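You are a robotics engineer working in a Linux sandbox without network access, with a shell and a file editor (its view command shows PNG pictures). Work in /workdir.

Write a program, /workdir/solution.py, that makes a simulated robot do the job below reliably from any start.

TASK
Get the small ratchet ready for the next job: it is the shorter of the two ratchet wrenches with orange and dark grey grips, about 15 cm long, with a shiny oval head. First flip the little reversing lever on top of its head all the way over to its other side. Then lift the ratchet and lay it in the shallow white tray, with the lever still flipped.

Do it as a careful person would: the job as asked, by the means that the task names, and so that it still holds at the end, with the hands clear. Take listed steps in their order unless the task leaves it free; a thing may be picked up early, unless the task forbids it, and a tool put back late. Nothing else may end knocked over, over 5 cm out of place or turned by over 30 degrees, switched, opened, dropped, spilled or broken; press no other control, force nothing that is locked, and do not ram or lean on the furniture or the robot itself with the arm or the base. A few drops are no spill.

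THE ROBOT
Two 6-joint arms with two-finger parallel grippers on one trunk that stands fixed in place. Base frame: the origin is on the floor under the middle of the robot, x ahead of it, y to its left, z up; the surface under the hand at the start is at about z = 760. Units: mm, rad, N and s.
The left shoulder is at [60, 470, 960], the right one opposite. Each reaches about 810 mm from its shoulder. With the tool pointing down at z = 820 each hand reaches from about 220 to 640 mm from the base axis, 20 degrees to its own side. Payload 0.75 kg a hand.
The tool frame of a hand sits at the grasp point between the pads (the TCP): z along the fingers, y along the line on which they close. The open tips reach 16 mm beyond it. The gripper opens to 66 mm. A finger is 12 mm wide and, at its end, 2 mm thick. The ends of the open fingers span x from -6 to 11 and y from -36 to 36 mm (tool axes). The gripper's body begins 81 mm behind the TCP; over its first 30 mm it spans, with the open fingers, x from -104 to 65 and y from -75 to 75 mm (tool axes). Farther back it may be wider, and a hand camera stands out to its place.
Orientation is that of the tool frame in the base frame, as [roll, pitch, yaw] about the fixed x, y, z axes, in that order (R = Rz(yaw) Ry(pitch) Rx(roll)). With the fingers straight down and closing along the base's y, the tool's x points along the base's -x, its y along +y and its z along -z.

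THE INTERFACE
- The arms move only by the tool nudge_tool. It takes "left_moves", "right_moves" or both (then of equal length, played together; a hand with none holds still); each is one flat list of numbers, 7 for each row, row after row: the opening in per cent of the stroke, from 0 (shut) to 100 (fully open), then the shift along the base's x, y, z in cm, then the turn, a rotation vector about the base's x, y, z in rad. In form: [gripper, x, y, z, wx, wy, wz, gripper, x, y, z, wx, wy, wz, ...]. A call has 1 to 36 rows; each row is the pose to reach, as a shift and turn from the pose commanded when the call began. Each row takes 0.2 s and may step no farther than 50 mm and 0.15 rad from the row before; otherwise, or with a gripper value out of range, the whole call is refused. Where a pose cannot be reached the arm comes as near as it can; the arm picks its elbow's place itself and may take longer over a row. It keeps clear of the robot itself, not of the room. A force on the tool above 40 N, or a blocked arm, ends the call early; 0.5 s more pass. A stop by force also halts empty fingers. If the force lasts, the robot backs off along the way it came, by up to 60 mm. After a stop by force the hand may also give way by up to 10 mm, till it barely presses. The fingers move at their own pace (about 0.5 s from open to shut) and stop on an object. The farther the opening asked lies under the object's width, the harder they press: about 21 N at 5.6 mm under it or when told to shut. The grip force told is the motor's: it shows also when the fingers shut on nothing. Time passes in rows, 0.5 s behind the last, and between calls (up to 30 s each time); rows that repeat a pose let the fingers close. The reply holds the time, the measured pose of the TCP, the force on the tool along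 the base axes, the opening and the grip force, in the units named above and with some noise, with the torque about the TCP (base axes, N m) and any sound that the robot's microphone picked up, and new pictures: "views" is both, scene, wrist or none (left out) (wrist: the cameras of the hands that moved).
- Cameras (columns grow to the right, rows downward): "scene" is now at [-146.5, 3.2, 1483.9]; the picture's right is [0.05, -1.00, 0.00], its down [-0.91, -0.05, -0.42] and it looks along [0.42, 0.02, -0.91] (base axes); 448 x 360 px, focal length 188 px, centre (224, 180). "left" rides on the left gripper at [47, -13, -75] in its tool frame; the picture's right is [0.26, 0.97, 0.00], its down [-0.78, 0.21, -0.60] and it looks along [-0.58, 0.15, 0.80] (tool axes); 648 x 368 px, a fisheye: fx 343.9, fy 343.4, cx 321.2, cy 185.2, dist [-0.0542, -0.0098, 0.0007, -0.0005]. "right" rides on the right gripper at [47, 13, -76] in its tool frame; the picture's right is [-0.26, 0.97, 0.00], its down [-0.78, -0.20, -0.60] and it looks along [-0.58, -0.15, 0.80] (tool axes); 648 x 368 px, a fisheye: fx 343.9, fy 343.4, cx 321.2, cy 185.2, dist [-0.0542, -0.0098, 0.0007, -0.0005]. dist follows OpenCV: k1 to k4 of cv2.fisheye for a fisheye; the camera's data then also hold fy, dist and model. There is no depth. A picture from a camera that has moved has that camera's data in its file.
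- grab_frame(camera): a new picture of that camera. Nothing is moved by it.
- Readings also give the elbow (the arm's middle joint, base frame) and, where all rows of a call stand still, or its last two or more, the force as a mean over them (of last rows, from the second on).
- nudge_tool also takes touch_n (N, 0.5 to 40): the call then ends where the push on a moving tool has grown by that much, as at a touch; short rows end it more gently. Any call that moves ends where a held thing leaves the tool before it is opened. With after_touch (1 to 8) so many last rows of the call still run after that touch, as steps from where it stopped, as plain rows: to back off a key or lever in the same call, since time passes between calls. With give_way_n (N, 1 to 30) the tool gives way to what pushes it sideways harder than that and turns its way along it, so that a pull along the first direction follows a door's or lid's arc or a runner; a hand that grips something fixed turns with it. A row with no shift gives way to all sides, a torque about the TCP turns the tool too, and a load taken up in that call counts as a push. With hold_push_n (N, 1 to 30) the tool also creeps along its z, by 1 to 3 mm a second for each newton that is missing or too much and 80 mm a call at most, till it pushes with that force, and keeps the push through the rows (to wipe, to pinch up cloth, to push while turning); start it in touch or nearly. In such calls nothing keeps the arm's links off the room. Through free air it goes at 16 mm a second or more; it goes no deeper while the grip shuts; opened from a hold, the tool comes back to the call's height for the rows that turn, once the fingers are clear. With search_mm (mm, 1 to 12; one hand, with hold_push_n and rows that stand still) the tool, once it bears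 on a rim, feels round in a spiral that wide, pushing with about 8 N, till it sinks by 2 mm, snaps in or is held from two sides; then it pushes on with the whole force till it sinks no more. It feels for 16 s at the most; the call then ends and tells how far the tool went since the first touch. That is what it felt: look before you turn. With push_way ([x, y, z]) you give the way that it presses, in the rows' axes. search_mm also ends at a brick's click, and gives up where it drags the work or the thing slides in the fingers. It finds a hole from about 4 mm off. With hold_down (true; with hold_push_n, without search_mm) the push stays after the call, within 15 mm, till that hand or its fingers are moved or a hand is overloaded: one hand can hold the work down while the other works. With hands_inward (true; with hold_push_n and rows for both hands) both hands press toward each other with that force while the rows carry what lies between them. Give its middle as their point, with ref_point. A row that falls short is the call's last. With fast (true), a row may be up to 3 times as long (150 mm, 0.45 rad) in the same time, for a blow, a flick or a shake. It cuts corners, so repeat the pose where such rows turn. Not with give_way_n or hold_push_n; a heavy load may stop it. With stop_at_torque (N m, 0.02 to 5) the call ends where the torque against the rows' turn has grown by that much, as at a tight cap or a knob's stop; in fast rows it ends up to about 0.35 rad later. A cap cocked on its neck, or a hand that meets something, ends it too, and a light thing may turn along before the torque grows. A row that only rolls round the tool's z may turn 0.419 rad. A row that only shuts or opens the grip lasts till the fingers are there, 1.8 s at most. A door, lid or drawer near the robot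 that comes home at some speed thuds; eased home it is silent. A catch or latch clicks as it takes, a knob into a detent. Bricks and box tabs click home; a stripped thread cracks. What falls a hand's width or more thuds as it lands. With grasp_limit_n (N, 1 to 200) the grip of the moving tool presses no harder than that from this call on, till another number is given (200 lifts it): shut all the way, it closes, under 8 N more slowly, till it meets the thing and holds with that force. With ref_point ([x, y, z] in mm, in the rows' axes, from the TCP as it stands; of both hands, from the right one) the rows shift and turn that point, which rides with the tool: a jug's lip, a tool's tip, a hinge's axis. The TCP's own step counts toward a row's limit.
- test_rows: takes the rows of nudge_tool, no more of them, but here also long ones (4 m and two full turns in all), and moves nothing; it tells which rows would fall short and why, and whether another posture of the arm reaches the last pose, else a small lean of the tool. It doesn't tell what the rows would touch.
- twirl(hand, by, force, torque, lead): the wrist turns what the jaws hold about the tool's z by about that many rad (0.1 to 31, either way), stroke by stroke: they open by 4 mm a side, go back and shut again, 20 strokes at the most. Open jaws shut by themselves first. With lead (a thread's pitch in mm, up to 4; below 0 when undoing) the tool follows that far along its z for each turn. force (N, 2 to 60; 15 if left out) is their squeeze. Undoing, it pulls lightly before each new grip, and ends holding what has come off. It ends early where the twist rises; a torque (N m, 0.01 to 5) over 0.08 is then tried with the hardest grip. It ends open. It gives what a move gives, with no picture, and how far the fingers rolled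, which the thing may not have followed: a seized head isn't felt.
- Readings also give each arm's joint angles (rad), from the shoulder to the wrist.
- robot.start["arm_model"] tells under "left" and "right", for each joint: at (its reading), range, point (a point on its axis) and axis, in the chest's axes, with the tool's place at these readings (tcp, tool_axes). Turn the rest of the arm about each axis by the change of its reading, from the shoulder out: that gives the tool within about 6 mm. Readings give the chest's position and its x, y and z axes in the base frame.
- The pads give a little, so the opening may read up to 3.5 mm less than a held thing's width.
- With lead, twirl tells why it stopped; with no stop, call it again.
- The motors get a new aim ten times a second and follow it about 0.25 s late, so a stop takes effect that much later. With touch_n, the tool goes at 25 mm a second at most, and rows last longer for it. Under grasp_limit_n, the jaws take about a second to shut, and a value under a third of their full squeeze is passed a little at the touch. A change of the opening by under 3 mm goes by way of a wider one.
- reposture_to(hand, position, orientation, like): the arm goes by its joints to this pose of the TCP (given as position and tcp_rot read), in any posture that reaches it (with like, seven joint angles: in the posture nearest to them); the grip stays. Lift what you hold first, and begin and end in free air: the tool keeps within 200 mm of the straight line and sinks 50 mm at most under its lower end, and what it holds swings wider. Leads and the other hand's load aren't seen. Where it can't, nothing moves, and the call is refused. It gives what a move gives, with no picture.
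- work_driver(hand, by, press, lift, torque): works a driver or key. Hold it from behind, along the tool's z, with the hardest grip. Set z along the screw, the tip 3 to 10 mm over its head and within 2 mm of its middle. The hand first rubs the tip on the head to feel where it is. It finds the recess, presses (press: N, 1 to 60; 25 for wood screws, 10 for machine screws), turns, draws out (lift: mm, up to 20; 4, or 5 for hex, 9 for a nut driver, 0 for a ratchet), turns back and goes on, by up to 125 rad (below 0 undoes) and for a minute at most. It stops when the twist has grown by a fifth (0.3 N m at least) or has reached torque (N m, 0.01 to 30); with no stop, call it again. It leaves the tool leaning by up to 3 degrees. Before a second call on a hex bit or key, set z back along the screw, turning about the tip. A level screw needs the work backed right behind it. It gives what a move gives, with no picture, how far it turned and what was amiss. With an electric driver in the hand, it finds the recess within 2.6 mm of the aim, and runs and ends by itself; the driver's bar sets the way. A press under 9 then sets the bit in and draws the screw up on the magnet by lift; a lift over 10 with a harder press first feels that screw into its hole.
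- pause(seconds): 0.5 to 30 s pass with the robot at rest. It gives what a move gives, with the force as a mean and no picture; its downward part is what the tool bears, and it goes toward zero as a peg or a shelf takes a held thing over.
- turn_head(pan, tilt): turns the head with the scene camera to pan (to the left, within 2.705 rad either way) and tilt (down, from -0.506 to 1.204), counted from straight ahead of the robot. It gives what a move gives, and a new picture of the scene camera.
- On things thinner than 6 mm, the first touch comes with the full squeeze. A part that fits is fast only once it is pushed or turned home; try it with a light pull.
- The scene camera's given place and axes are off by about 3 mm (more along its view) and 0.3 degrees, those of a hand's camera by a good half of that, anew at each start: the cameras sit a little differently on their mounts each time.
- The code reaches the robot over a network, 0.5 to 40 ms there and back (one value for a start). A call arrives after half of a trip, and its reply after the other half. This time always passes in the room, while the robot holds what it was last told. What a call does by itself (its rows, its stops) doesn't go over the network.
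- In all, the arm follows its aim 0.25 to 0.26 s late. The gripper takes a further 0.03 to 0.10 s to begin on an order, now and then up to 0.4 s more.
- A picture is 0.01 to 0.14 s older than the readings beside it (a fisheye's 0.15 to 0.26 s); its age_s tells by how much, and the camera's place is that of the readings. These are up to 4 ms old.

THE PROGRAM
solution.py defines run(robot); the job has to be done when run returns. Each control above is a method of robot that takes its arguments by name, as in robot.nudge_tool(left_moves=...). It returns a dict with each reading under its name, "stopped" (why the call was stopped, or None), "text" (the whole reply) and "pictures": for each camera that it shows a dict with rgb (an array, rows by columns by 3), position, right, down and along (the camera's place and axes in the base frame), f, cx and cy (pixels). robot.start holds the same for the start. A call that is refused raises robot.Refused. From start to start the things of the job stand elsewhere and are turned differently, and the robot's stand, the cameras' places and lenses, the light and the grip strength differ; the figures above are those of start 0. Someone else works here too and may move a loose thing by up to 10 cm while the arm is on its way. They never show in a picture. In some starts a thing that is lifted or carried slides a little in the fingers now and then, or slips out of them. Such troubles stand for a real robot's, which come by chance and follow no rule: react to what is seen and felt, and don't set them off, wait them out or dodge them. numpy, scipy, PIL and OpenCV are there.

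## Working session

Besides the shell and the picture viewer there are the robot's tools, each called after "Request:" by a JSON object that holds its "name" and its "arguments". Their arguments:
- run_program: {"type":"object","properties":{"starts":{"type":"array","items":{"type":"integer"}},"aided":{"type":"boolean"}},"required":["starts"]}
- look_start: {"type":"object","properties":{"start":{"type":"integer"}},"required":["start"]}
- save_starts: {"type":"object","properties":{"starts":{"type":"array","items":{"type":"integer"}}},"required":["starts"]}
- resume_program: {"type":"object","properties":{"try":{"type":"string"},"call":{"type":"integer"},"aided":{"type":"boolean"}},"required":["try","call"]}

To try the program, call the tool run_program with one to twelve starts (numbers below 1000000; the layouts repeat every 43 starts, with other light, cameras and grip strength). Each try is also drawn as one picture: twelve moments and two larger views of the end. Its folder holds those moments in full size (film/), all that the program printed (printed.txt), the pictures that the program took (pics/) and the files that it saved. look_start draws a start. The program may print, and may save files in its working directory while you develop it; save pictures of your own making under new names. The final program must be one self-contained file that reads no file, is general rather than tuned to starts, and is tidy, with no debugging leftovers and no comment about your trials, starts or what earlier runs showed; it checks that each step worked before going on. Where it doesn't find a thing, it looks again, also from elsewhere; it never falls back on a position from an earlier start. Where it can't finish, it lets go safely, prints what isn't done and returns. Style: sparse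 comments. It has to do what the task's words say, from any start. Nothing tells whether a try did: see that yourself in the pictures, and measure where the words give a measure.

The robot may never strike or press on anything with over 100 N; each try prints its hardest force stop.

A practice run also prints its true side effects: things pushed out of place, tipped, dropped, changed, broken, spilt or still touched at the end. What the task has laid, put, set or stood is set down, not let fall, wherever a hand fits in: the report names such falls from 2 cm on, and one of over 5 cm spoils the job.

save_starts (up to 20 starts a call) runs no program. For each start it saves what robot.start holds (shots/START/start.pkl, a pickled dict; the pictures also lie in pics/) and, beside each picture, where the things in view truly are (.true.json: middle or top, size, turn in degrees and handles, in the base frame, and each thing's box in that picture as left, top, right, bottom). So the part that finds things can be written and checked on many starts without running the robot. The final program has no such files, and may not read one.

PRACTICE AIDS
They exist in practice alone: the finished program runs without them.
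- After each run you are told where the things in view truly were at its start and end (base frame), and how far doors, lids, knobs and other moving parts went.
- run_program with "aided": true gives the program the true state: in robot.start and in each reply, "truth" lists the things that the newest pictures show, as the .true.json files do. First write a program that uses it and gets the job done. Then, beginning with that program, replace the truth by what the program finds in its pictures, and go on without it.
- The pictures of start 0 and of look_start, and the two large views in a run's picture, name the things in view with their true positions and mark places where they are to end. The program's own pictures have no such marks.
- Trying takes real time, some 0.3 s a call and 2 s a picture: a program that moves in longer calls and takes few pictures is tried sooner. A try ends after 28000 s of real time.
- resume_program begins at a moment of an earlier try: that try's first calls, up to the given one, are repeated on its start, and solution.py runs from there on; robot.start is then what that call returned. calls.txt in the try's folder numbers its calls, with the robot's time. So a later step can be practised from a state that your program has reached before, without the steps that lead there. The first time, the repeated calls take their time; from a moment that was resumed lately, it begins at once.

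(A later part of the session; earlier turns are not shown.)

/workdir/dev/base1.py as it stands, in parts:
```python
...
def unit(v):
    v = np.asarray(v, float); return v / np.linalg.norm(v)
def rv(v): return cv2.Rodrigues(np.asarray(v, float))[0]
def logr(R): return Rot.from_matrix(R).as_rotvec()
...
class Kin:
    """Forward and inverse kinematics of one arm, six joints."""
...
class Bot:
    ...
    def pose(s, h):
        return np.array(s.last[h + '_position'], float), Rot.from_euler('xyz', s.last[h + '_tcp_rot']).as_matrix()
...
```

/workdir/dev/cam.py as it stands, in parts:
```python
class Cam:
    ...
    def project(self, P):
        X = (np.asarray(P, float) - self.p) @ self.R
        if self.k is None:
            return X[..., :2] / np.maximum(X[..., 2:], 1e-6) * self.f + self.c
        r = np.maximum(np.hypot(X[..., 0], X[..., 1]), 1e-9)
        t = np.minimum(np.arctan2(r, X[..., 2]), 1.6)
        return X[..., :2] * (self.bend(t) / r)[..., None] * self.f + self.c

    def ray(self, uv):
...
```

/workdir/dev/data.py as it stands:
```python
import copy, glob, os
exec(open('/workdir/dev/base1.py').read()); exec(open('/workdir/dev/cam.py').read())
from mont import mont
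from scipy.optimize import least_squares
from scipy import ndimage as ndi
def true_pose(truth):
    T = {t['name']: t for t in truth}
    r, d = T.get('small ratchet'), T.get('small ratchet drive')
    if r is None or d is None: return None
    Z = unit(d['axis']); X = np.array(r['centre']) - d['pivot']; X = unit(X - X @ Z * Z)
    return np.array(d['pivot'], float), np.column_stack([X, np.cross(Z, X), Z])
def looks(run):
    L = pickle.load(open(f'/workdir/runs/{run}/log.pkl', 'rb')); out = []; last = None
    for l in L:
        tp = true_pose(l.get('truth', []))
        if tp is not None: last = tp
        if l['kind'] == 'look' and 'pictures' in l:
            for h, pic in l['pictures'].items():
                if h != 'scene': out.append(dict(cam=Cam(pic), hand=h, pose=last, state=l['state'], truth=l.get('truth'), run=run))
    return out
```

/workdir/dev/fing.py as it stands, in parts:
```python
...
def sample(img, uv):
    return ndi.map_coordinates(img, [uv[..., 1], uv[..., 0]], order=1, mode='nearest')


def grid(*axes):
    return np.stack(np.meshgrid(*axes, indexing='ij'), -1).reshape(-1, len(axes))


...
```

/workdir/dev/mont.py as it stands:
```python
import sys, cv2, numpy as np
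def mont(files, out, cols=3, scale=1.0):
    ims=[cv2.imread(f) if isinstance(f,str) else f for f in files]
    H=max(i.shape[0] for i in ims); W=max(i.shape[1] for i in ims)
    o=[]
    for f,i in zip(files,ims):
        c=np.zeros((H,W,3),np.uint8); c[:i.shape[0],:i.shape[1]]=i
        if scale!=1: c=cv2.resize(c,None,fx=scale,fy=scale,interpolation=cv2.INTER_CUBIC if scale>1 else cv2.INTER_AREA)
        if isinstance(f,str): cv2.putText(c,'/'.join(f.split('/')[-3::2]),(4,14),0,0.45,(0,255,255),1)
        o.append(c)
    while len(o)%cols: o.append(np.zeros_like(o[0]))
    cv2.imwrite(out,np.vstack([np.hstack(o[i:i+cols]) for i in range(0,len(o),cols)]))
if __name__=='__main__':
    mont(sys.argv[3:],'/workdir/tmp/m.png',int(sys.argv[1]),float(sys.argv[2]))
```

View /workdir/tmp/m.png

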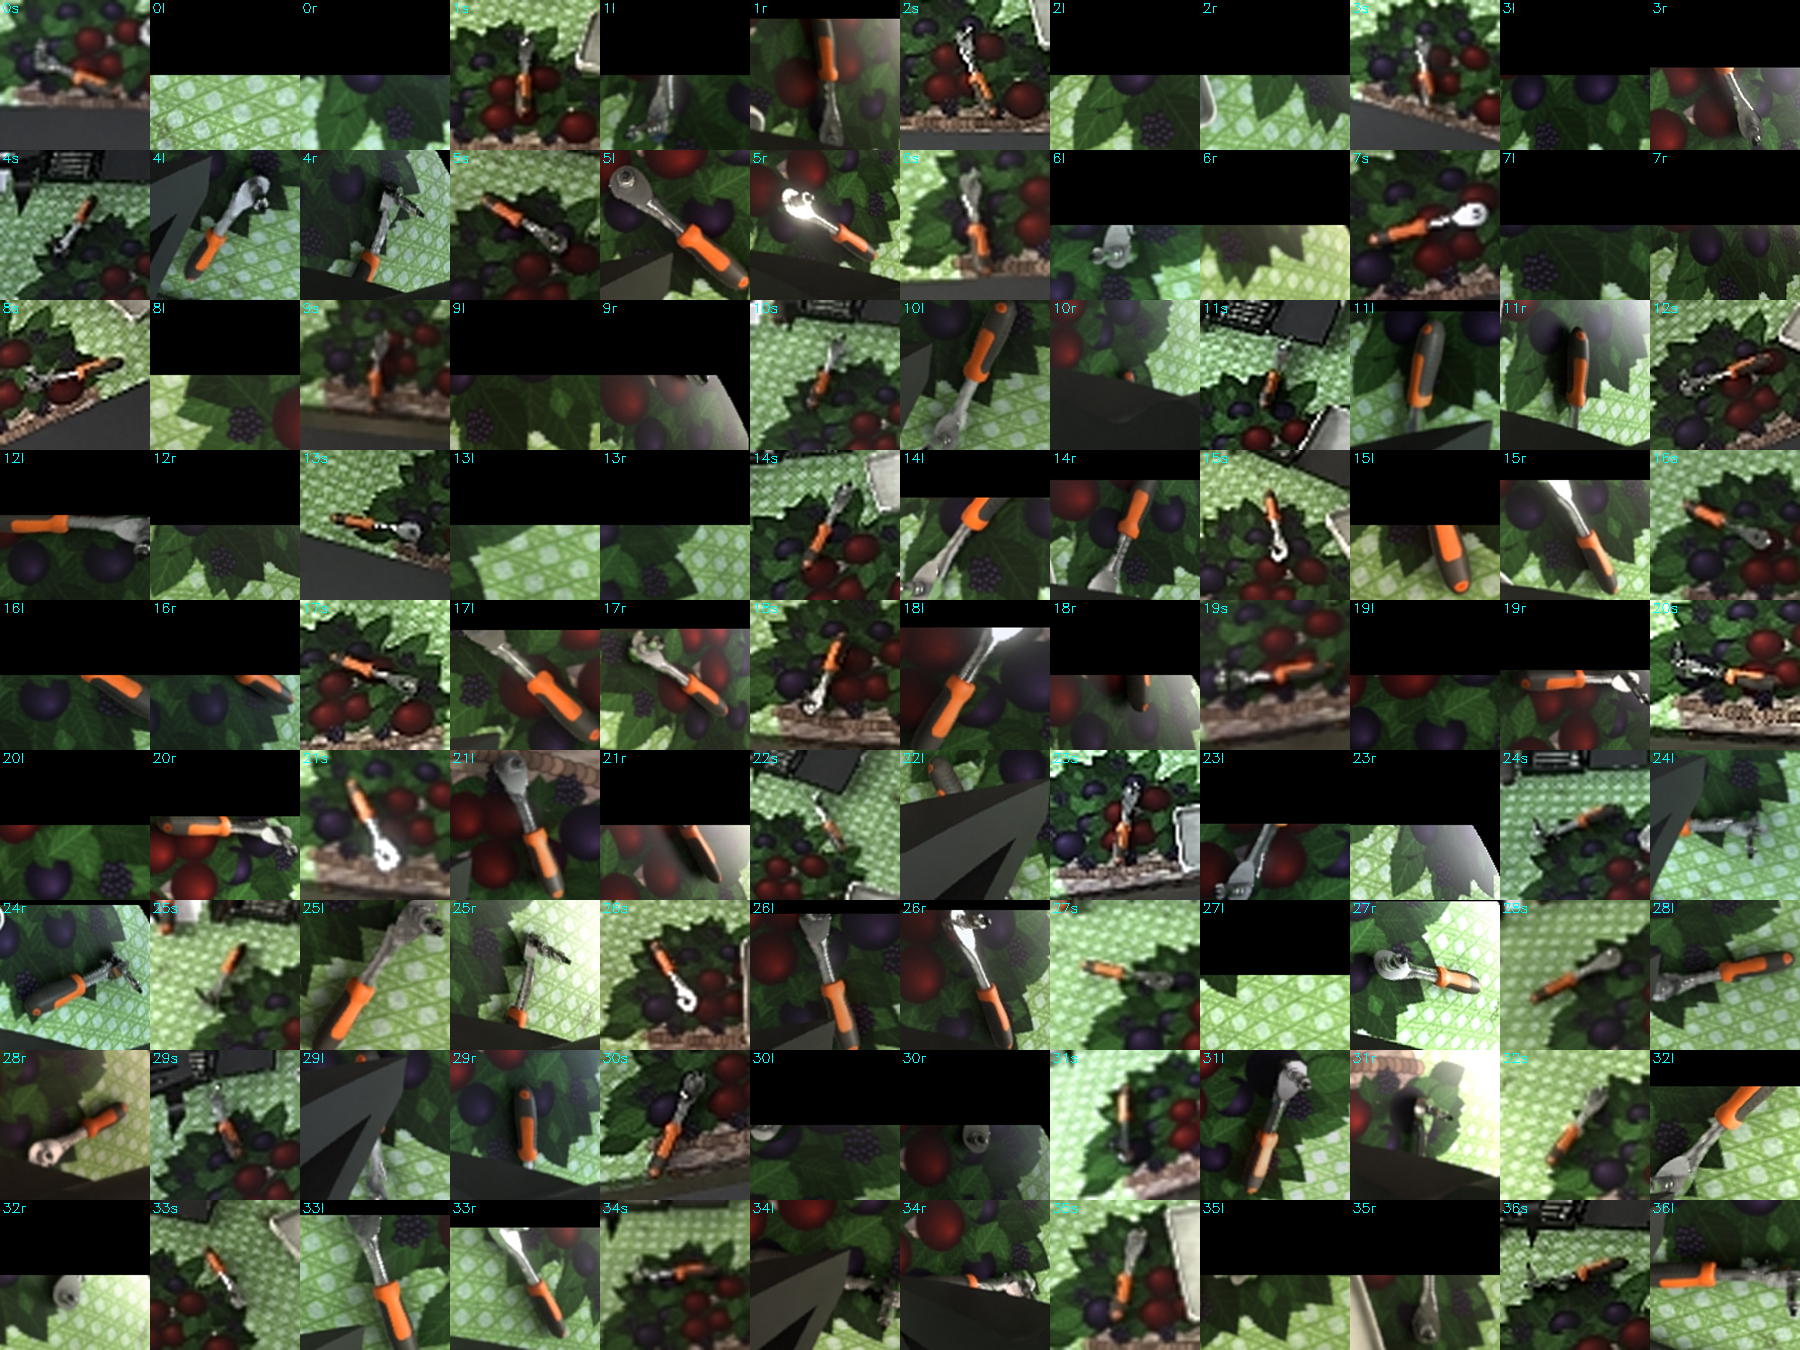

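```bash
cd /workdir/dev; cat > grip.py <<'EOF'
def soft(d):
    return 0.5 - 0.5 * np.tanh(d)


def refine(residual, steps, rounds=12):
    """Damped Gauss-Newton from zero, with differences taken over the given steps."""
    x, damp = np.zeros(len(steps)), 1e-3
    r = residual(x)
    for _ in range(rounds):
        J = np.array([residual(x + e) - residual(x - e) for e in np.diag(steps)]).T / 2
        H = J.T @ J
        for _ in range(6):
            d = -np.linalg.solve(H + damp * np.diag(np.diag(H) + 1e-9), J.T @ r)
            r1 = residual(x + d * steps)
            if r1 @ r1 < r @ r:
                x, r, damp = x + d * steps, r1, damp / 4
                break
            damp *= 8
        else:
            break
        if np.abs(d).max() < 0.1:
            break
    return x, r


def tame(r, scale):
    return r / (1 + (r / scale) ** 2) ** 0.25


def moved(pose, d, about):
    p, R = pose
    R1 = R @ rv(d[3:])
    return p + R @ (about + d[:3]) - R1 @ about, R1


def orangeness(rgb):
    r, g, b = np.moveaxis(rgb.astype('f4'), 2, 0)
    return np.minimum(r - g, 1.8 * (g - b)) / (r + 80)


GRIP = np.array([60, 2.5, 10.3, 10.0, 8.8, 9.5, 10.5, 9.8, 8, 67, 5, 5.8, 106, 3, 3, 122, 3.5, 1.0])


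def grip_distance(origin, rays, pose, g=GRIP):
    """For each ray, about how far (mm) it passes outside the orange parts of the grip."""
    o, d = (origin - pose[0]) @ pose[1], rays @ pose[1]
    side = np.maximum(np.hypot(d[:, 1], d[:, 2]), 0.1)
    t = (-(d[:, 1:] @ o[1:]) / side ** 2)[:, None] + np.linspace(-11.5, 11.5, 16) / side[:, None]
    x, y, z = (o[i] + t * d[:, i, None] for i in range(3))
    rho = np.hypot(y, z * g[17])
    a, b = rho - np.interp(x, [63, 68, 78, 92, 106, 118, 126, 131.3], [*g[2:9], 2]) + g[1], g[0] - x + g[1]
    f = np.hypot(np.maximum(a, 0), np.maximum(b, 0)) + np.minimum(np.maximum(a, b), 0) - g[1]
    f = np.minimum(np.maximum(f, x - 131.3), np.maximum(rho - 5.5, x - 62))
    low, n = f.min(1), np.arange(len(f))
    i = np.maximum((f <= np.maximum(low, 0)[:, None]).argmax(1), 1)
    w = np.clip(f[n, i] / np.minimum(f[n, i] - f[n, i - 1], -1e-6), 0, 1)
    x, y, z, rho = (v[n, i] * (1 - w) + v[n, i - 1] * w for v in (x, y, z, rho))
    arc = 10 * np.arctan2(np.abs(y), np.abs(z))

    def corner(a, b, r):
        return np.hypot(np.maximum(a + r, 0), np.maximum(b + r, 0)) + np.minimum(np.maximum(a, b) + r, 0) - r
    wide = arc - np.interp(x, [70, 105], g[10:12])
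    paint = np.maximum(corner(wide, x - g[12], g[13]), -1e3)
    paint = np.where(x < 85, -corner(-wide, g[9] - x, g[14]), paint)
    paint = np.minimum(paint, np.hypot(x - g[15], y) - g[16])
    shank = np.where(x < 62, np.maximum(g[0] - x, 0) - (rho - 5.5), -9)
    return np.maximum(np.maximum(low, paint), shank)
EOF
cat > plate.py <<'EOF'
PLATE_Z = -5.65
PIVOT = np.array([14.3, 0, PLATE_Z])


def plate_marks(x, y, blur=0.4):
    """Darkness of the ring, the two screw holes and the lever's hub."""
    return (soft((np.abs(np.hypot(x, y) - 5.4) - 0.6) / blur) + soft((np.hypot(x - 9.2, np.abs(y) - 6.5) - 1.2) / blur)
            + soft((np.hypot(x - PIVOT[0], y) - 2.8) / blur))


def plate_used(x, y):
    r, h = np.hypot(x, y), np.hypot(x - PIVOT[0], y)
    return ((r > 4.2) & (r < 8)) | (np.hypot(x - 9.2, np.abs(y) - 6.5) < 2.5) | ((h < 4.5) & (h > 2) & (x < 14))


def log_grey(cam):
    return np.log(cam.rgb.astype('f4').mean(2) + 15)


def search_plate(cam, pose, reach):
    """Looks for the plate's marks round the given pose; gives the better pose and the match."""
    mm = 0.4
    s = np.arange(-reach - 20, reach + 20, mm)
    P = np.stack([*np.meshgrid(s + 4, s), np.full((len(s), len(s)), PLATE_Z)], -1)
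    flat = sample(log_grey(cam), cam.project(pose[0] + P @ pose[1].T))
    flat = (flat - cv2.GaussianBlur(flat, (0, 0), 3 / mm)).astype('f4')
    u, v = np.meshgrid(np.arange(-40, 41) * mm, np.arange(-30, 31) * mm)
    best = (-1,)
    for size in 1.05 ** np.arange(-3, 4):
        for turn in (-0.16, -0.08, 0, 0.08, 0.16):
            x, y = (u * np.cos(turn) + v * np.sin(turn)) / size + 4, (v * np.cos(turn) - u * np.sin(turn)) / size
            used = plate_used(x, y).astype('f4')
            marks = plate_marks(x, y, 0.55)
            marks = ((marks[used > 0].mean() - marks) * used).astype('f4')
            sums = [cv2.matchTemplate(a, b, cv2.TM_CCORR) for a, b in ((flat, marks), (flat, used), (flat ** 2, used))]
            match = sums[0] / np.linalg.norm(marks) / np.sqrt(np.maximum(sums[2] - sums[1] ** 2 / used.sum(), 0) + 1)
            j, i = np.unravel_index(match.argmax(), match.shape)
            best = max(best, (match[j, i], size, turn, j, i))
    match, size, turn, j, i = best
    R = pose[1] @ rv([0, 0, turn])
    middle = cam.p + (pose[0] + pose[1] @ P[j + 30, i + 40] - cam.p) / size
    return (middle - R @ [4, 0, PLATE_Z], R), match


def plate_residual(cam):
    xy = grid(np.arange(-8.5, 15, 0.35), np.arange(-9, 9.01, 0.35))
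    x, y = xy[plate_used(*xy.T)].T
    P = np.column_stack([x, y, np.full(len(x), PLATE_Z)])
    shade = np.linalg.qr(np.column_stack([x ** 0, x, y, x * x, x * y, y * y]))[0]
    marks = plate_marks(x, y)
    marks -= shade @ (shade.T @ marks)
    grey = log_grey(cam)

    def residual(pose):
        v = sample(grey, cam.project(pose[0] + P @ pose[1].T))
        v -= shade @ (shade.T @ v)
        return v * (np.linalg.norm(marks) / (np.linalg.norm(v) + 1e-6)) + marks
    return residual
EOF
cat > h3.py <<'EOF'
exec(open('data.py').read())
for f in ('fing','grip','plate'): exec(open(f+'.py').read())
import time
D=[]
for run in ('009_start1','011_start8'):
    for l in looks(run):
        if l['hand']==('left' if run[:3]=='009' else 'right'): continue
        p,R=l['pose']; pose=(p+R@[0,0,-5.65],R); cam=l['cam']
        view=unit(cam.p-p)@-R[:,2]
        if view<.45: continue
        t=time.time(); q,n=search_plate(cam,pose,30); t1=time.time()
        f=plate_residual(cam); ab=np.array([9,0,PLATE_Z])
        x,r=refine(lambda d:np.r_[tame(f(moved(q,d,ab)),.3),d[3:]/.1],np.array([.1,.1,.2,.02,.02,.01]))
        q=moved(q,x,ab); print(run,'%.2f %.2f %.3f'%(view,n,r.std()),R.T@(q[0]-pose[0]),np.degrees(logr(R.T@q[1])),'%.2f %.2f'%(t1-t,time.time()-t1))
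        l['fit']=q; l['n']=n; l['rms']=r.std(); D.append(l)
pickle.dump(D,open('../tmp/D.pkl','wb'))
EOF
python3 h3.py
```

```text
009_start1 0.48 0.42 0.236 [17.81 10.88 -7.07] [8.12 2.96 3.62] 0.06 0.04
009_start1 0.59 0.54 0.196 [14.89 10.28 -8.3 ] [3.65 1.07 1.36] 0.06 0.02
009_start1 0.97 0.69 0.156 [ 8.45 -0.8  -7.36] [-0.29  5.48  0.29] 0.05 0.02
009_start1 0.67 0.65 0.182 [ 4.09  6.47 -1.81] [4.79 1.   0.07] 0.05 0.03
009_start1 0.92 0.63 0.178 [ 1.84 -0.83 -4.88] [ 8.36 -0.67  0.77] 0.05 0.03
011_start8 0.93 0.92 0.095 [20.52  7.06 -5.72] [-0.6  -0.11  1.93] 0.06 0.02
011_start8 0.95 0.91 0.087 [20.68  5.16 -2.82] [-0.96 -1.62  2.31] 0.06 0.02
011_start8 0.97 0.86 0.103 [21.84  3.68 -0.4 ] [-0.45 -2.1   2.43] 0.06 0.01
011_start8 0.83 0.89 0.123 [17.92 10.35 -6.15] [-2.31  0.4   1.92] 0.05 0.01
011_start8 0.85 0.88 0.122 [18.76  8.34 -3.51] [-1.49  0.04  1.84] 0.05 0.03
011_start8 0.92 0.88 0.111 [20.43  5.85 -1.81] [-1.24 -0.65  2.2 ] 0.05 0.02
011_start8 0.69 0.75 0.160 [11.26 11.15 -7.93] [-2.84  0.22  2.  ] 0.05 0.03
011_start8 0.74 0.76 0.149 [16.78  9.39 -4.33] [-2.36  0.9   1.87] 0.05 0.03
011_start8 0.81 0.82 0.143 [17.48  7.95 -3.03] [-2.37  0.13  2.  ] 0.05 0.03
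011_start8 0.99 0.84 0.123 [ 17.16 -10.92   1.72] [ 5.52 -8.16  2.31] 0.05 0.02
011_start8 0.94 0.84 0.126 [ 20.76 -14.    -3.65] [2.39 6.13 4.27] 0.05 0.03
011_start8 0.97 0.81 0.144 [26.93 -0.15 -0.38] [-4.57 -3.95  5.12] 0.05 0.02
011_start8 0.92 0.80 0.141 [31.9   0.14  1.88] [-7.07  6.35  3.44] 0.05 0.02
011_start8 0.75 0.74 0.141 [17.77  6.34 -1.99] [-7.26  0.27  3.58] 0.05 0.03
011_start8 0.67 0.52 0.218 [17.45  4.54 -5.6 ] [-5.56  1.07  1.38] 0.05 0.03
```

```bash
cd /workdir/dev; cat >> grip.py <<'EOF'


def grip_residual(cam, pose, margin=7, most=900):
    """Compares the orange seen near the grip's outline with that of a pose."""
    ends = cam.project(pose[0] + grid([55, 80, 105, 130], [-14, 14], [-14, 14]) @ pose[1].T)
    size = cam.rgb.shape[1::-1]
    lo, hi = np.clip(ends.min(0) - 25, 0, size).astype(int), np.clip(ends.max(0) + 25, 0, size).astype(int)
    mm = np.linalg.norm(pose[0] + pose[1][:, 0] * 80 - cam.p) / cam.f[0]
    stride = max(1, int(np.sqrt(np.prod(hi - lo) / (6 * most))))
    uv = grid(np.arange(lo[0], hi[0], stride), np.arange(lo[1], hi[1], stride))
    rays = cam.ray(uv)
    near = grip_distance(cam.p, rays, pose) < margin
    uv, rays = uv[near], rays[near]
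    seen = orangeness(cam.rgb)[uv[:, 1], uv[:, 0]]
    full = max(np.percentile(seen, 90), 0.28) if len(seen) else 1
    seen = np.clip((seen / full - 0.3) / 0.45, 0, 1)

    def residual(pose, blur=1., g=GRIP):
        return soft(grip_distance(cam.p, rays, pose, g) / (blur * mm * stride ** 0.5)) - seen
    residual.seen = seen; residual.uv = uv
    return residual
EOF
cat > h4.py <<'EOF'
exec(open('data.py').read())
for f in ('fing','grip','plate'): exec(open(f+'.py').read())
D=pickle.load(open('../tmp/D.pkl','rb'))
V=[l for l in D if l['run'][:3]=='011'][:9]+[l for l in D if l['run'][:3]=='011'][9:11]
for l in V: l['plate']=plate_residual(l['cam'])
def blobshift(cam,pose):
    m=(orangeness(cam.rgb)>.25).astype('u1'); n,lab,st,ce=cv2.connectedComponentsWithStats(m); i=1+st[1:,4].argmax()
    c=pose[0]+pose[1]@[78,0,0]; return pose[0]+cam.p+cam.ray(ce[i])*np.linalg.norm(c-cam.p)-c,pose[1]
for run,idx in (('010_start8',range(16,19)),('006_start1',range(0,3))):
    L=[l for l in looks(run)]
    for i in idx:
        l=L[i]; p,R=l['pose']; l['fit']=blobshift(l['cam'],(p+R@[0,0,-5.65],R)); V.append(l)
ab=np.array([60,0,0.]); st=np.array([.15,.15,.3,.02,.01,.005])
def fitpose(l,blur):
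    f=grip_residual(l['cam'],l['fit']); q=l['fit']
    def r(d):
        P=moved(q,d,ab); return np.r_[tame(f(P,blur,GRIP),.4),tame(l['plate'](P),.3)*2 if 'plate' in l else [],d[3:]/.05]
    x,res=refine(r,st); l['fit']=moved(q,x,ab); return res.std()
for l in V:
    if 'plate' not in l: fitpose(l,5); fitpose(l,3)
for it in range(8):
    b=2 if it<2 else 1
    print(np.array([fitpose(l,b) for l in V]))
    F=[grip_residual(l['cam'],l['fit']) for l in V]; G0=GRIP.copy()
    sc=np.r_[np.full(17,.1),.01]
    x,r=refine(lambda d:np.concatenate([tame(f(l['fit'],b,G0+d),.4) for f,l in zip(F,V)]+[d/sc/10]),sc,4)
    GRIP+=x; print(GRIP)
ims=[]
for l in V:
    c=l['cam']; u=c.project(l['fit'][0]+l['fit'][1]@[90,0,0]).astype(int)
    g=grid(np.arange(-75,75,.5)+u[1],np.arange(-60,60,.5)+u[0])[:,::-1]
    d=grip_distance(c.p,c.ray(g),l['fit'],GRIP).reshape(300,240)
    im=cv2.remap(c.rgb[:,:,::-1],g.reshape(300,240,2).astype('f4'),None,cv2.INTER_CUBIC).copy()
    cs,_=cv2.findContours((d<0).astype('u1'),cv2.RETR_LIST,cv2.CHAIN_APPROX_NONE); cv2.drawContours(im,cs,-1,(255,255,0),1); ims.append(im)
mont(ims,'../tmp/m.png',6,1.3)
pickle.dump([(l['cam'],l['fit']) for l in V],open('../tmp/V.pkl','wb'))
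EOF
time python3 h4.py
```

```text
[0.18 0.18 0.2  0.21 0.21 0.21 0.26 0.24 0.22 0.22 0.24 0.15 0.15 0.14 0.14 0.14 0.13]
[ 59.21   2.1    8.03   9.36   8.7    9.59   9.9    9.34   6.14  68.84   6.48   6.29 105.11   3.85   4.96 122.97   3.36   0.91]
[0.14 0.12 0.17 0.18 0.16 0.19 0.24 0.21 0.19 0.2  0.21 0.11 0.11 0.1  0.11 0.1  0.11]
[ 59.18   1.53   7.4    9.22   8.84   9.59   9.97   9.28   5.72  69.43   6.24   6.56 104.9    4.37   6.27 123.22   3.61   0.91]
[0.13 0.11 0.17 0.17 0.16 0.18 0.23 0.21 0.18 0.19 0.21 0.1  0.09 0.09 0.1  0.1  0.1 ]
[ 59.27   1.4    7.29   9.12   8.95   9.76  10.04   9.34   5.78  69.73   6.03   6.65 104.85   4.6    6.66 123.22   3.82   0.91]
[0.13 0.11 0.16 0.17 0.15 0.18 0.23 0.21 0.18 0.19 0.21 0.1  0.09 0.09 0.1  0.09 0.09]
[ 59.36   1.29   7.3    9.08   9.07   9.89  10.14   9.42   5.84  70.01   5.96   6.68 104.78   4.58   6.71 123.23   3.87   0.92]
[0.13 0.11 0.16 0.17 0.15 0.18 0.23 0.21 0.18 0.19 0.21 0.1  0.09 0.09 0.09 0.09 0.09]
[ 59.49   1.37   7.32   9.06   9.1   10.02  10.25   9.51   5.91  70.18   5.99   6.62 104.73   4.56   6.66 123.22   3.89   0.93]
[0.13 0.11 0.16 0.17 0.15 0.18 0.23 0.21 0.18 0.19 0.21 0.1  0.09 0.09 0.09 0.08 0.09]
[ 59.53   1.34   7.31   9.06   9.08  10.04  10.24   9.51   5.91  70.25   6.01   6.61 104.7    4.51   6.6  123.21   3.89   0.93]
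[0.13 0.11 0.16 0.17 0.15 0.18 0.23 0.21 0.18 0.19 0.21 0.1  0.09 0.09 0.09 0.08 0.09]
[ 59.55   1.72   7.35   9.07   9.09  10.12  10.31   9.56   5.95  70.33   6.04   6.57 104.68   4.45   6.52 123.2    3.91   0.93]
[0.13 0.11 0.16 0.17 0.15 0.18 0.23 0.21 0.18 0.19 0.21 0.1  0.08 0.09 0.09 0.08 0.09]
[ 59.59   1.88   7.37   9.06   9.12  10.17  10.37   9.61   5.95  70.45   6.06   6.53 104.65   4.44   6.4  123.15   3.91   0.94]
real	0m46.516s
user	0m50.738s
sys	0m0.750s
```

View /workdir/tmp/m.png

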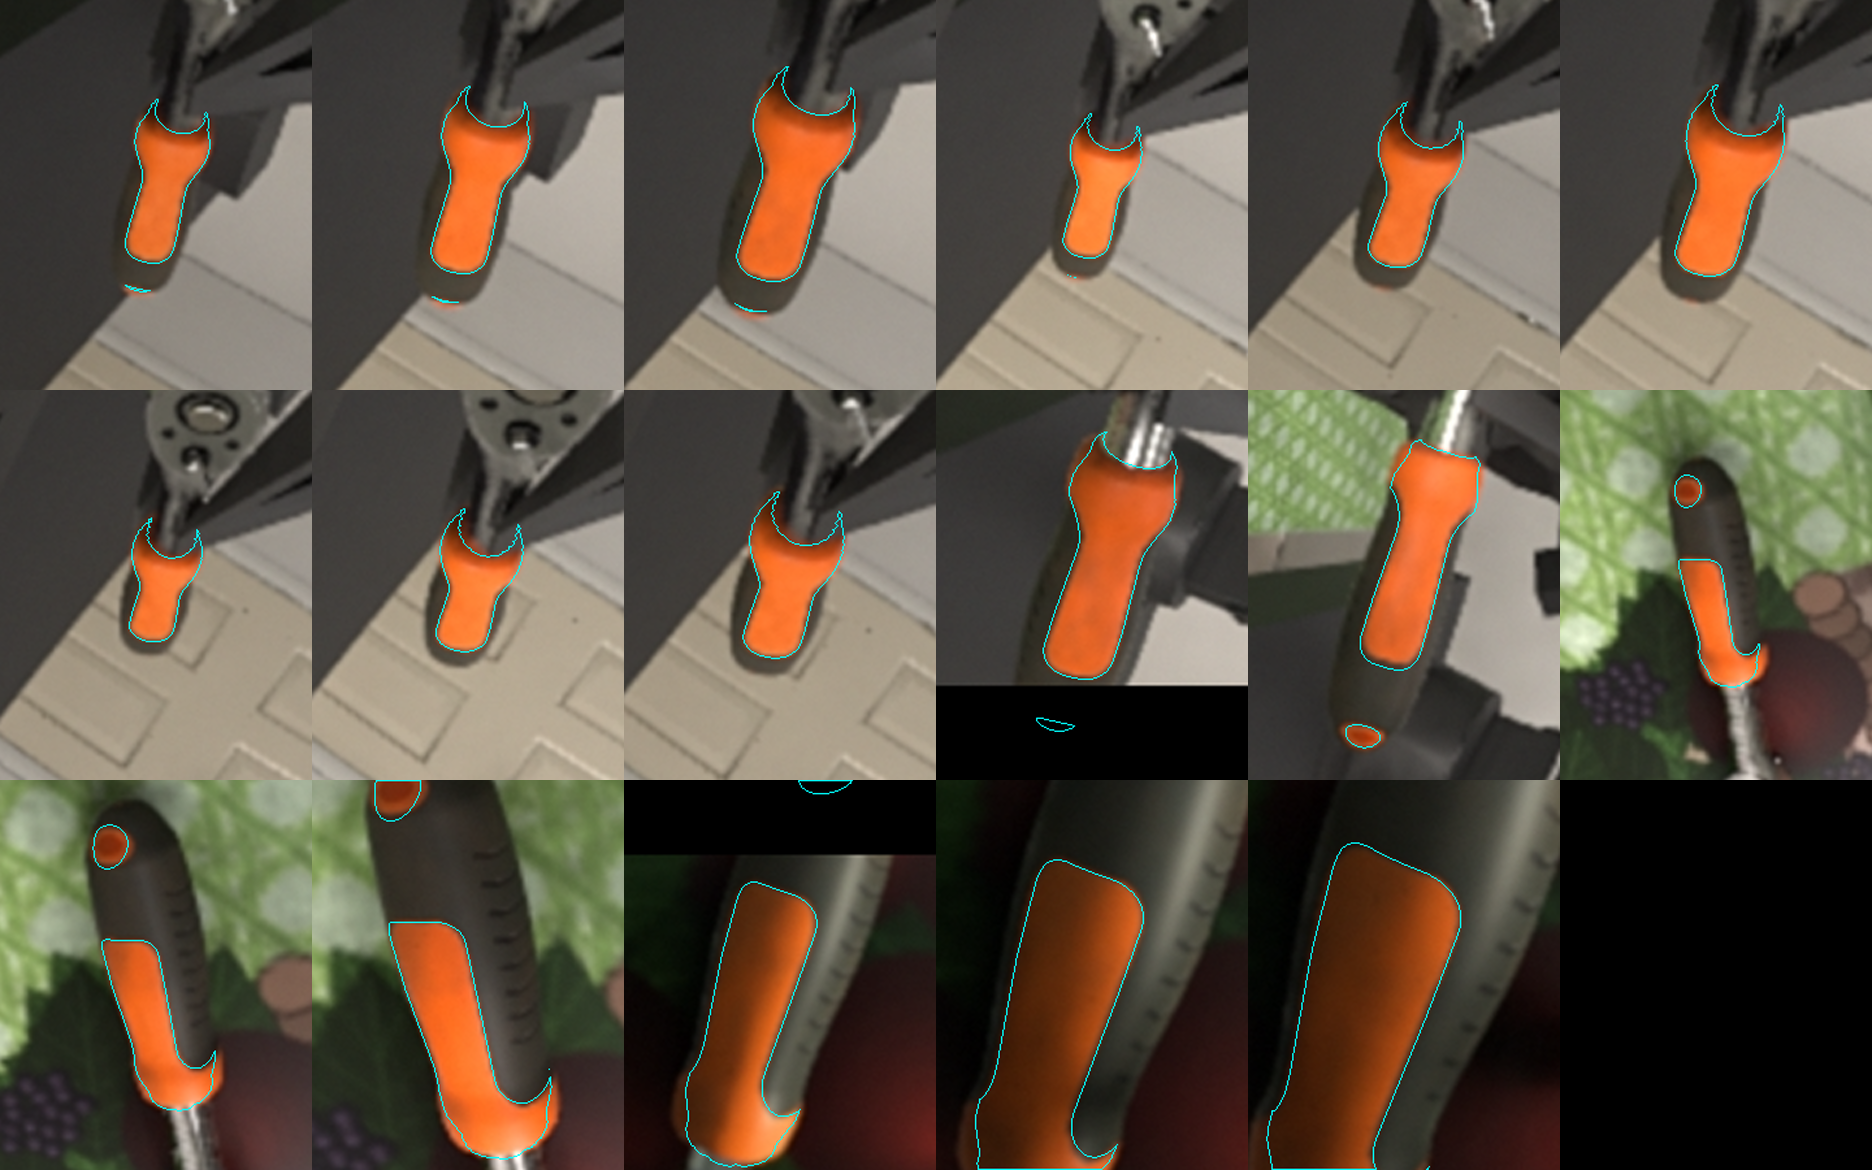

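```bash
cd /workdir/dev; sed -i 's|/ (r + 80)|/ (r + 35)|; s|(seen / full - 0.3) / 0.45|(seen / full - 0.22) / 0.45|; s|np.percentile(seen, 90), 0.28)|np.percentile(seen, 90), 0.33)|' grip.py
sed -i 's|^GRIP = .*|GRIP = np.array([59.6, 3, 10, 10, 9.1, 10.1, 10.4, 9.6, 6.5, 70, 6, 6.5, 104.7, 4.4, 6, 123.2, 3.9, 1.0])|' grip.py
sed -i 's|V=\[l for l in D if l\[.run.\]\[:3\]==.011.\]\[:9\]+.*|V=[l for l in D if l["run"][:3]=="011"]; V=[V[i] for i in (1,2,5,9,10,11,13)]|; s|range(8)|range(7)|; s|orangeness(cam.rgb)>.25|orangeness(cam.rgb)>.3|' h4.py; time python3 h4.py | tail -4
```

```text
[0.12 0.17 0.19 0.19 0.21 0.25 0.25 0.1  0.09 0.08 0.08 0.07 0.08]
[ 59.52   3.52   8.94   9.45   9.1   10.15  10.24   8.67   6.3   70.4    6.36   6.78 104.58   4.9    5.53 122.73   4.39   0.95]
[0.12 0.17 0.19 0.19 0.21 0.24 0.25 0.1  0.09 0.08 0.08 0.07 0.08]
[ 59.56   3.55   8.95   9.45   9.1   10.17  10.27   8.7    6.32  70.42   6.39   6.78 104.55   4.88   5.5  122.71   4.39   0.95]
real	0m30.127s
user	0m33.694s
sys	0m0.462s
```

View /workdir/tmp/m.png

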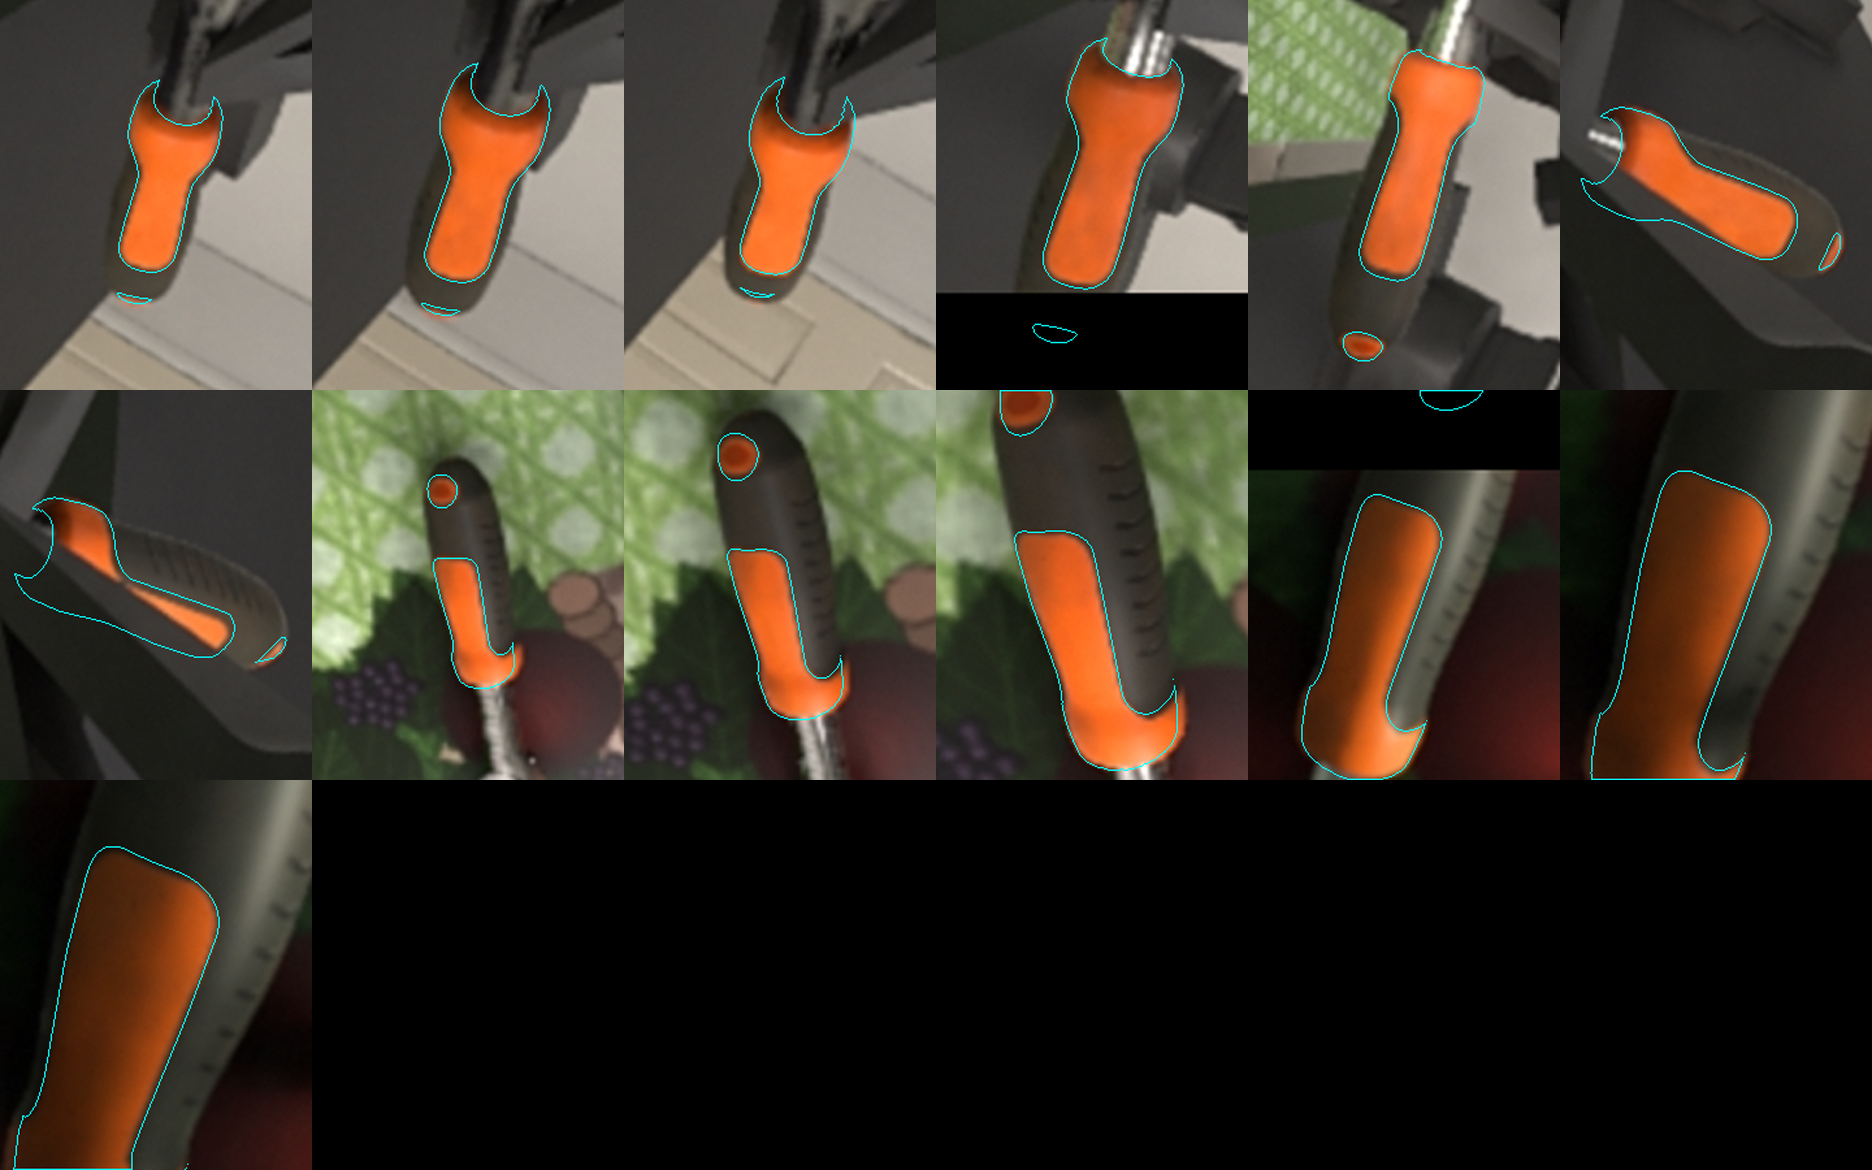

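```bash
cd /workdir/dev; sed -i 's|^GRIP = .*|GRIP = np.array([59.6, 3.5, 9.2, 9.6, 9.1, 10.2, 10.3, 8.7, 6.3, 70.4, 6.4, 6.8, 104.6, 4.9, 5.5, 122.7, 4.2, 1.0])|' grip.py; cat > r1.py <<'EOF'
exec(open('data.py').read())
for i in range(43):
    T=json.load(open(f'../shots/{i}/pics/000_scene.true.json'))['things']; s=pickle.load(open(f'../shots/{i}/start.pkl','rb'))
    r=[x for x in T if x['name']=='small ratchet'][0]; t=[x for x in T if x['name']=='spares tray' and 'centre' in x][0]
    a=np.radians(r['yaw']); X=np.array([np.cos(a),np.sin(a)]); g=np.array(r['centre'][:2])-11*X; c=np.array(t['centre'][:2])
    Kl,Kr=Kin(s,'left'),Kin(s,'right'); sl,sr=Kl.point[1][:2],Kr.point[1][:2]
    n=np.linalg.norm
    print(i,g.round(),r['yaw'],'L %.0f %.0f R %.0f %.0f'%(n(g-sl),n(g+55*X-sl),n(g-sr),n(g+55*X-sr)),'tray',c,t['yaw'],'R %.0f L %.0f'%(n(c-sr),n(c-sl)),'gap %.0f'%n(c-g), np.array(s['left_position']).round(),np.array(s['right_position']).round())
print(Kl.point,Kl.axis,Kl.lo,Kl.hi,Kr.point,Kr.axis)
EOF
python3 r1.py
```

```text
0 [264.  83.] -114.0 L 438 474 R 590 535 tray [ 323. -128.] -125.0 R 432 L 653 gap 219 [460. 290. 991.] [ 399. -126.  967.]
1 [406.  74.] -179.0 L 526 492 R 645 616 tray [ 441. -108.] 76.0 R 525 L 692 gap 186 [398. 213. 991.] [ 320. -152. 1038.]
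2 [303.  18.] -160.0 L 513 508 R 545 507 tray [ 404. -169.] -81.0 R 457 L 726 gap 212 [391. 149. 978.] [ 414. -201.  960.]
3 [296. 169.] -155.0 L 383 374 R 681 643 tray [444. -61.] 176.0 R 561 L 655 gap 273 [ 378.  327. 1036.] [ 289.  -32. 1057.]
4 [480.  67.] -27.0 L 582 635 R 682 695 tray [ 428. -201.] 155.0 R 456 L 765 gap 273 [ 322.  148. 1027.] [ 376. -182. 1002.]
5 [434. 114.] 58.0 L 517 509 R 693 748 tray [ 400. -150.] 49.0 R 467 L 707 gap 266 [ 375.  184. 1009.] [ 335. -116. 1049.]
6 [288.  85.] -170.0 L 448 431 R 600 572 tray [ 438. -192.] 46.0 R 469 L 762 gap 315 [ 323.  146. 1024.] [ 390. -219.  975.]
7 [316.  50.] 93.0 L 492 444 R 579 628 tray [ 318. -170.] -41.0 R 396 L 690 gap 220 [398. 129. 964.] [ 358. -216.  978.]
8 [268. -17.] -101.0 L 530 576 R 498 445 tray [ 386. -213.] -72.0 R 415 L 757 gap 229 [352.  38. 990.] [ 448. -327.  971.]
9 [318. 121.] -177.0 L 434 406 R 645 622 tray [ 450. -175.] -73.0 R 489 L 754 gap 324 [459. 274. 962.] [ 384. -165.  974.]
10 [485. 168.] 166.0 L 521 470 R 767 750 tray [ 402. -179.] -102.0 R 449 L 734 gap 357 [368. 200. 999.] [ 273.  -98. 1064.]
11 [462. 145.] 174.0 L 517 472 R 735 711 tray [311. -17.] -109.0 R 518 L 548 gap 221 [360. 280. 994.] [341. -94. 976.]
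12 [346.  23.] -91.0 L 531 577 R 570 523 tray [ 337. -182.] 39.0 R 400 L 708 gap 205 [ 336.  113. 1006.] [ 376. -183. 1013.]
13 [255.  84.] 96.0 L 432 382 R 587 637 tray [ 338. -159.] -176.0 R 417 L 688 gap 257 [ 338.  108. 1007.] [ 330. -130. 1009.]
14 [402.  27.] 147.0 L 560 508 R 604 605 tray [ 444. -135.] -88.0 R 510 L 717 gap 167 [387. 158. 978.] [ 328. -134. 1029.]
15 [398. 116.] 24.0 L 490 511 R 676 721 tray [412. -55.] -139.0 R 544 L 632 gap 171 [441. 234. 959.] [ 346.  -73. 1016.]
16 [342. 108.] 68.0 L 459 434 R 643 698 tray [ 455. -133.] 108.0 R 519 L 721 gap 266 [ 374.  187. 1008.] [ 339. -100.  989.]
17 [378. 136.] 60.0 L 461 449 R 685 740 tray [ 467. -101.] -2.0 R 550 L 701 gap 253 [ 356.  219. 1000.] [ 333. -120. 1029.]
18 [334.  91.] -12.0 L 468 510 R 625 640 tray [ 502. -213.] -148.0 R 511 L 813 gap 347 [337. 106. 990.] [ 381. -174.  961.]
19 [367. 169.] -92.0 L 430 469 R 709 659 tray [ 479. -171.] 152.0 R 515 L 766 gap 358 [ 436.  260. 1001.] [ 342.  -88. 1008.]
20 [321. 158.] -98.0 L 407 445 R 680 627 tray [ 391. -142.] 52.0 R 466 L 696 gap 308 [383. 288. 970.] [ 284.  -56. 1055.]
21 [372.  80.] 30.0 L 499 511 R 633 681 tray [ 535. -190.] -17.0 R 552 L 813 gap 316 [ 326.  140. 1057.] [ 371. -193.  996.]
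22 [500.  43.] -147.0 L 613 604 R 676 623 tray [ 304. -115.] 86.0 R 431 L 634 gap 252 [378. 179. 981.] [ 314. -165. 1044.]
23 [358.  -5.] 166.0 L 560 522 R 552 537 tray [ 302. -174.] 88.0 R 382 L 688 gap 178 [ 347.   72. 1031.] [ 440. -300.  997.]
24 [474.  69.] -74.0 L 577 625 R 679 648 tray [ 442. -135.] -45.0 R 508 L 715 gap 206 [ 320.  151. 1035.] [ 404. -214.  992.]
25 [414. 183.] -19.0 L 456 508 R 742 753 tray [ 304. -175.] 107.0 R 383 L 690 gap 374 [371. 193. 974.] [351. -50. 999.]
26 [375.  59.] 26.0 L 518 531 R 616 663 tray [ 352. -101.] 179.0 R 471 L 641 gap 162 [ 323.  146. 1033.] [ 323. -144. 1004.]
27 [432. 164.] 76.0 L 482 461 R 735 788 tray [ 478. -125.] -28.0 R 542 L 727 gap 293 [478. 350. 990.] [345. -77. 998.]
28 [432. 110.] 112.0 L 518 468 R 689 722 tray [ 408. -118.] -33.0 R 495 L 683 gap 229 [ 311.  170. 1061.] [ 323. -145. 1025.]
29 [496.  27.] -172.0 L 622 591 R 661 620 tray [ 470. -187.] -161.0 R 498 L 774 gap 215 [339. 101. 976.] [ 366. -202. 1001.]
30 [310. 170.] 158.0 L 391 343 R 687 690 tray [ 371. -163.] -172.0 R 437 L 705 gap 338 [356. 218. 987.] [ 338. -103. 1002.]
31 [422. 145.] -7.0 L 486 532 R 714 738 tray [ 396. -190.] -136.0 R 437 L 741 gap 336 [ 319.  154. 1066.] [ 267. -114. 1065.]
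32 [362.  78.] 150.0 L 495 445 R 625 628 tray [ 311. -163.] -151.0 R 396 L 681 gap 246 [327. 136. 994.] [ 367. -200. 1019.]
33 [389. -15.] 29.0 L 586 594 R 562 612 tray [ 471. -187.] -149.0 R 499 L 775 gap 190 [ 351.   44. 1002.] [ 346. -236. 1032.]
34 [438.  92.] -97.0 L 535 570 R 677 629 tray [ 344. -193.] 30.0 R 397 L 721 gap 300 [ 319.  154. 1016.] [ 332. -122. 1014.]
35 [344. 102.] 170.0 L 465 426 R 639 625 tray [355. -21.] 10.0 R 537 L 573 gap 124 [ 390.  265. 1014.] [ 337. -108. 1022.]
36 [495. 136.] -77.0 L 548 592 R 746 710 tray [ 440. -157.] 166.0 R 492 L 733 gap 298 [381. 174. 990.] [ 336. -114. 1035.]
37 [449.  89.] 89.0 L 544 508 R 681 727 tray [ 337. -158.] 157.0 R 417 L 686 gap 271 [ 326.  138. 1028.] [ 325. -138. 1001.]
38 [442.  89.] 146.0 L 540 486 R 677 679 tray [ 424. -148.] 174.0 R 486 L 717 gap 238 [401. 189. 979.] [ 334. -117. 1040.]
39 [374. 154.] -9.0 L 446 491 R 698 717 tray [ 461. -185.] 173.0 R 492 L 768 gap 350 [421. 241. 956.] [ 281.  -72. 1047.]
40 [342. 119.] 113.0 L 451 398 R 653 691 tray [ 363. -159.] -137.0 R 434 L 698 gap 279 [ 324.  142. 1026.] [ 338. -103.  972.]
41 [395. 110.] -163.0 L 491 470 R 670 631 tray [457. -80.] 120.0 R 557 L 678 gap 200 [ 364.  205. 1024.] [344. -83. 988.]
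42 [318.  45.] -151.0 L 497 497 R 576 532 tray [ 336. -104.] 22.0 R 459 L 637 gap 150 [367. 200. 992.] [ 316. -161. 1037.]
[[  60.09  469.89  912.1 ]
 [  60.09  469.89  960.1 ]
 [ 146.78  393.77 1243.4 ]
 [ 294.95  263.74 1209.4 ]
 [ 369.04  198.73 1192.5 ]
 [ 368.04  199.63 1087.7 ]] [[ 0.    0.   -1.  ]
 [ 0.66  0.75  0.  ]
 [ 0.66  0.75  0.  ]
 [-0.74  0.65  0.17]
 [ 0.66  0.75  0.  ]
 [ 0.01 -0.01  1.  ]] [-3.05 -1.82  0.03 -3.05 -1.83 -3.05] [3.05 1.22 3.11 3.05 2.2  3.05] [[  59.91 -470.11  912.  ]
 [  59.91 -470.11  960.1 ]
 [ 125.82 -390.33 1247.9 ]
 [ 253.25 -236.35 1240.7 ]
 [ 316.97 -159.36 1237.1 ]
 [ 316.17 -160.36 1132.3 ]] [[ 0.    0.    1.  ]
 [-0.77  0.64  0.  ]
 [-0.77  0.64  0.  ]
 [ 0.64  0.77 -0.04]
 [-0.77  0.64 -0.  ]
 [-0.01 -0.01 -1.  ]]
```

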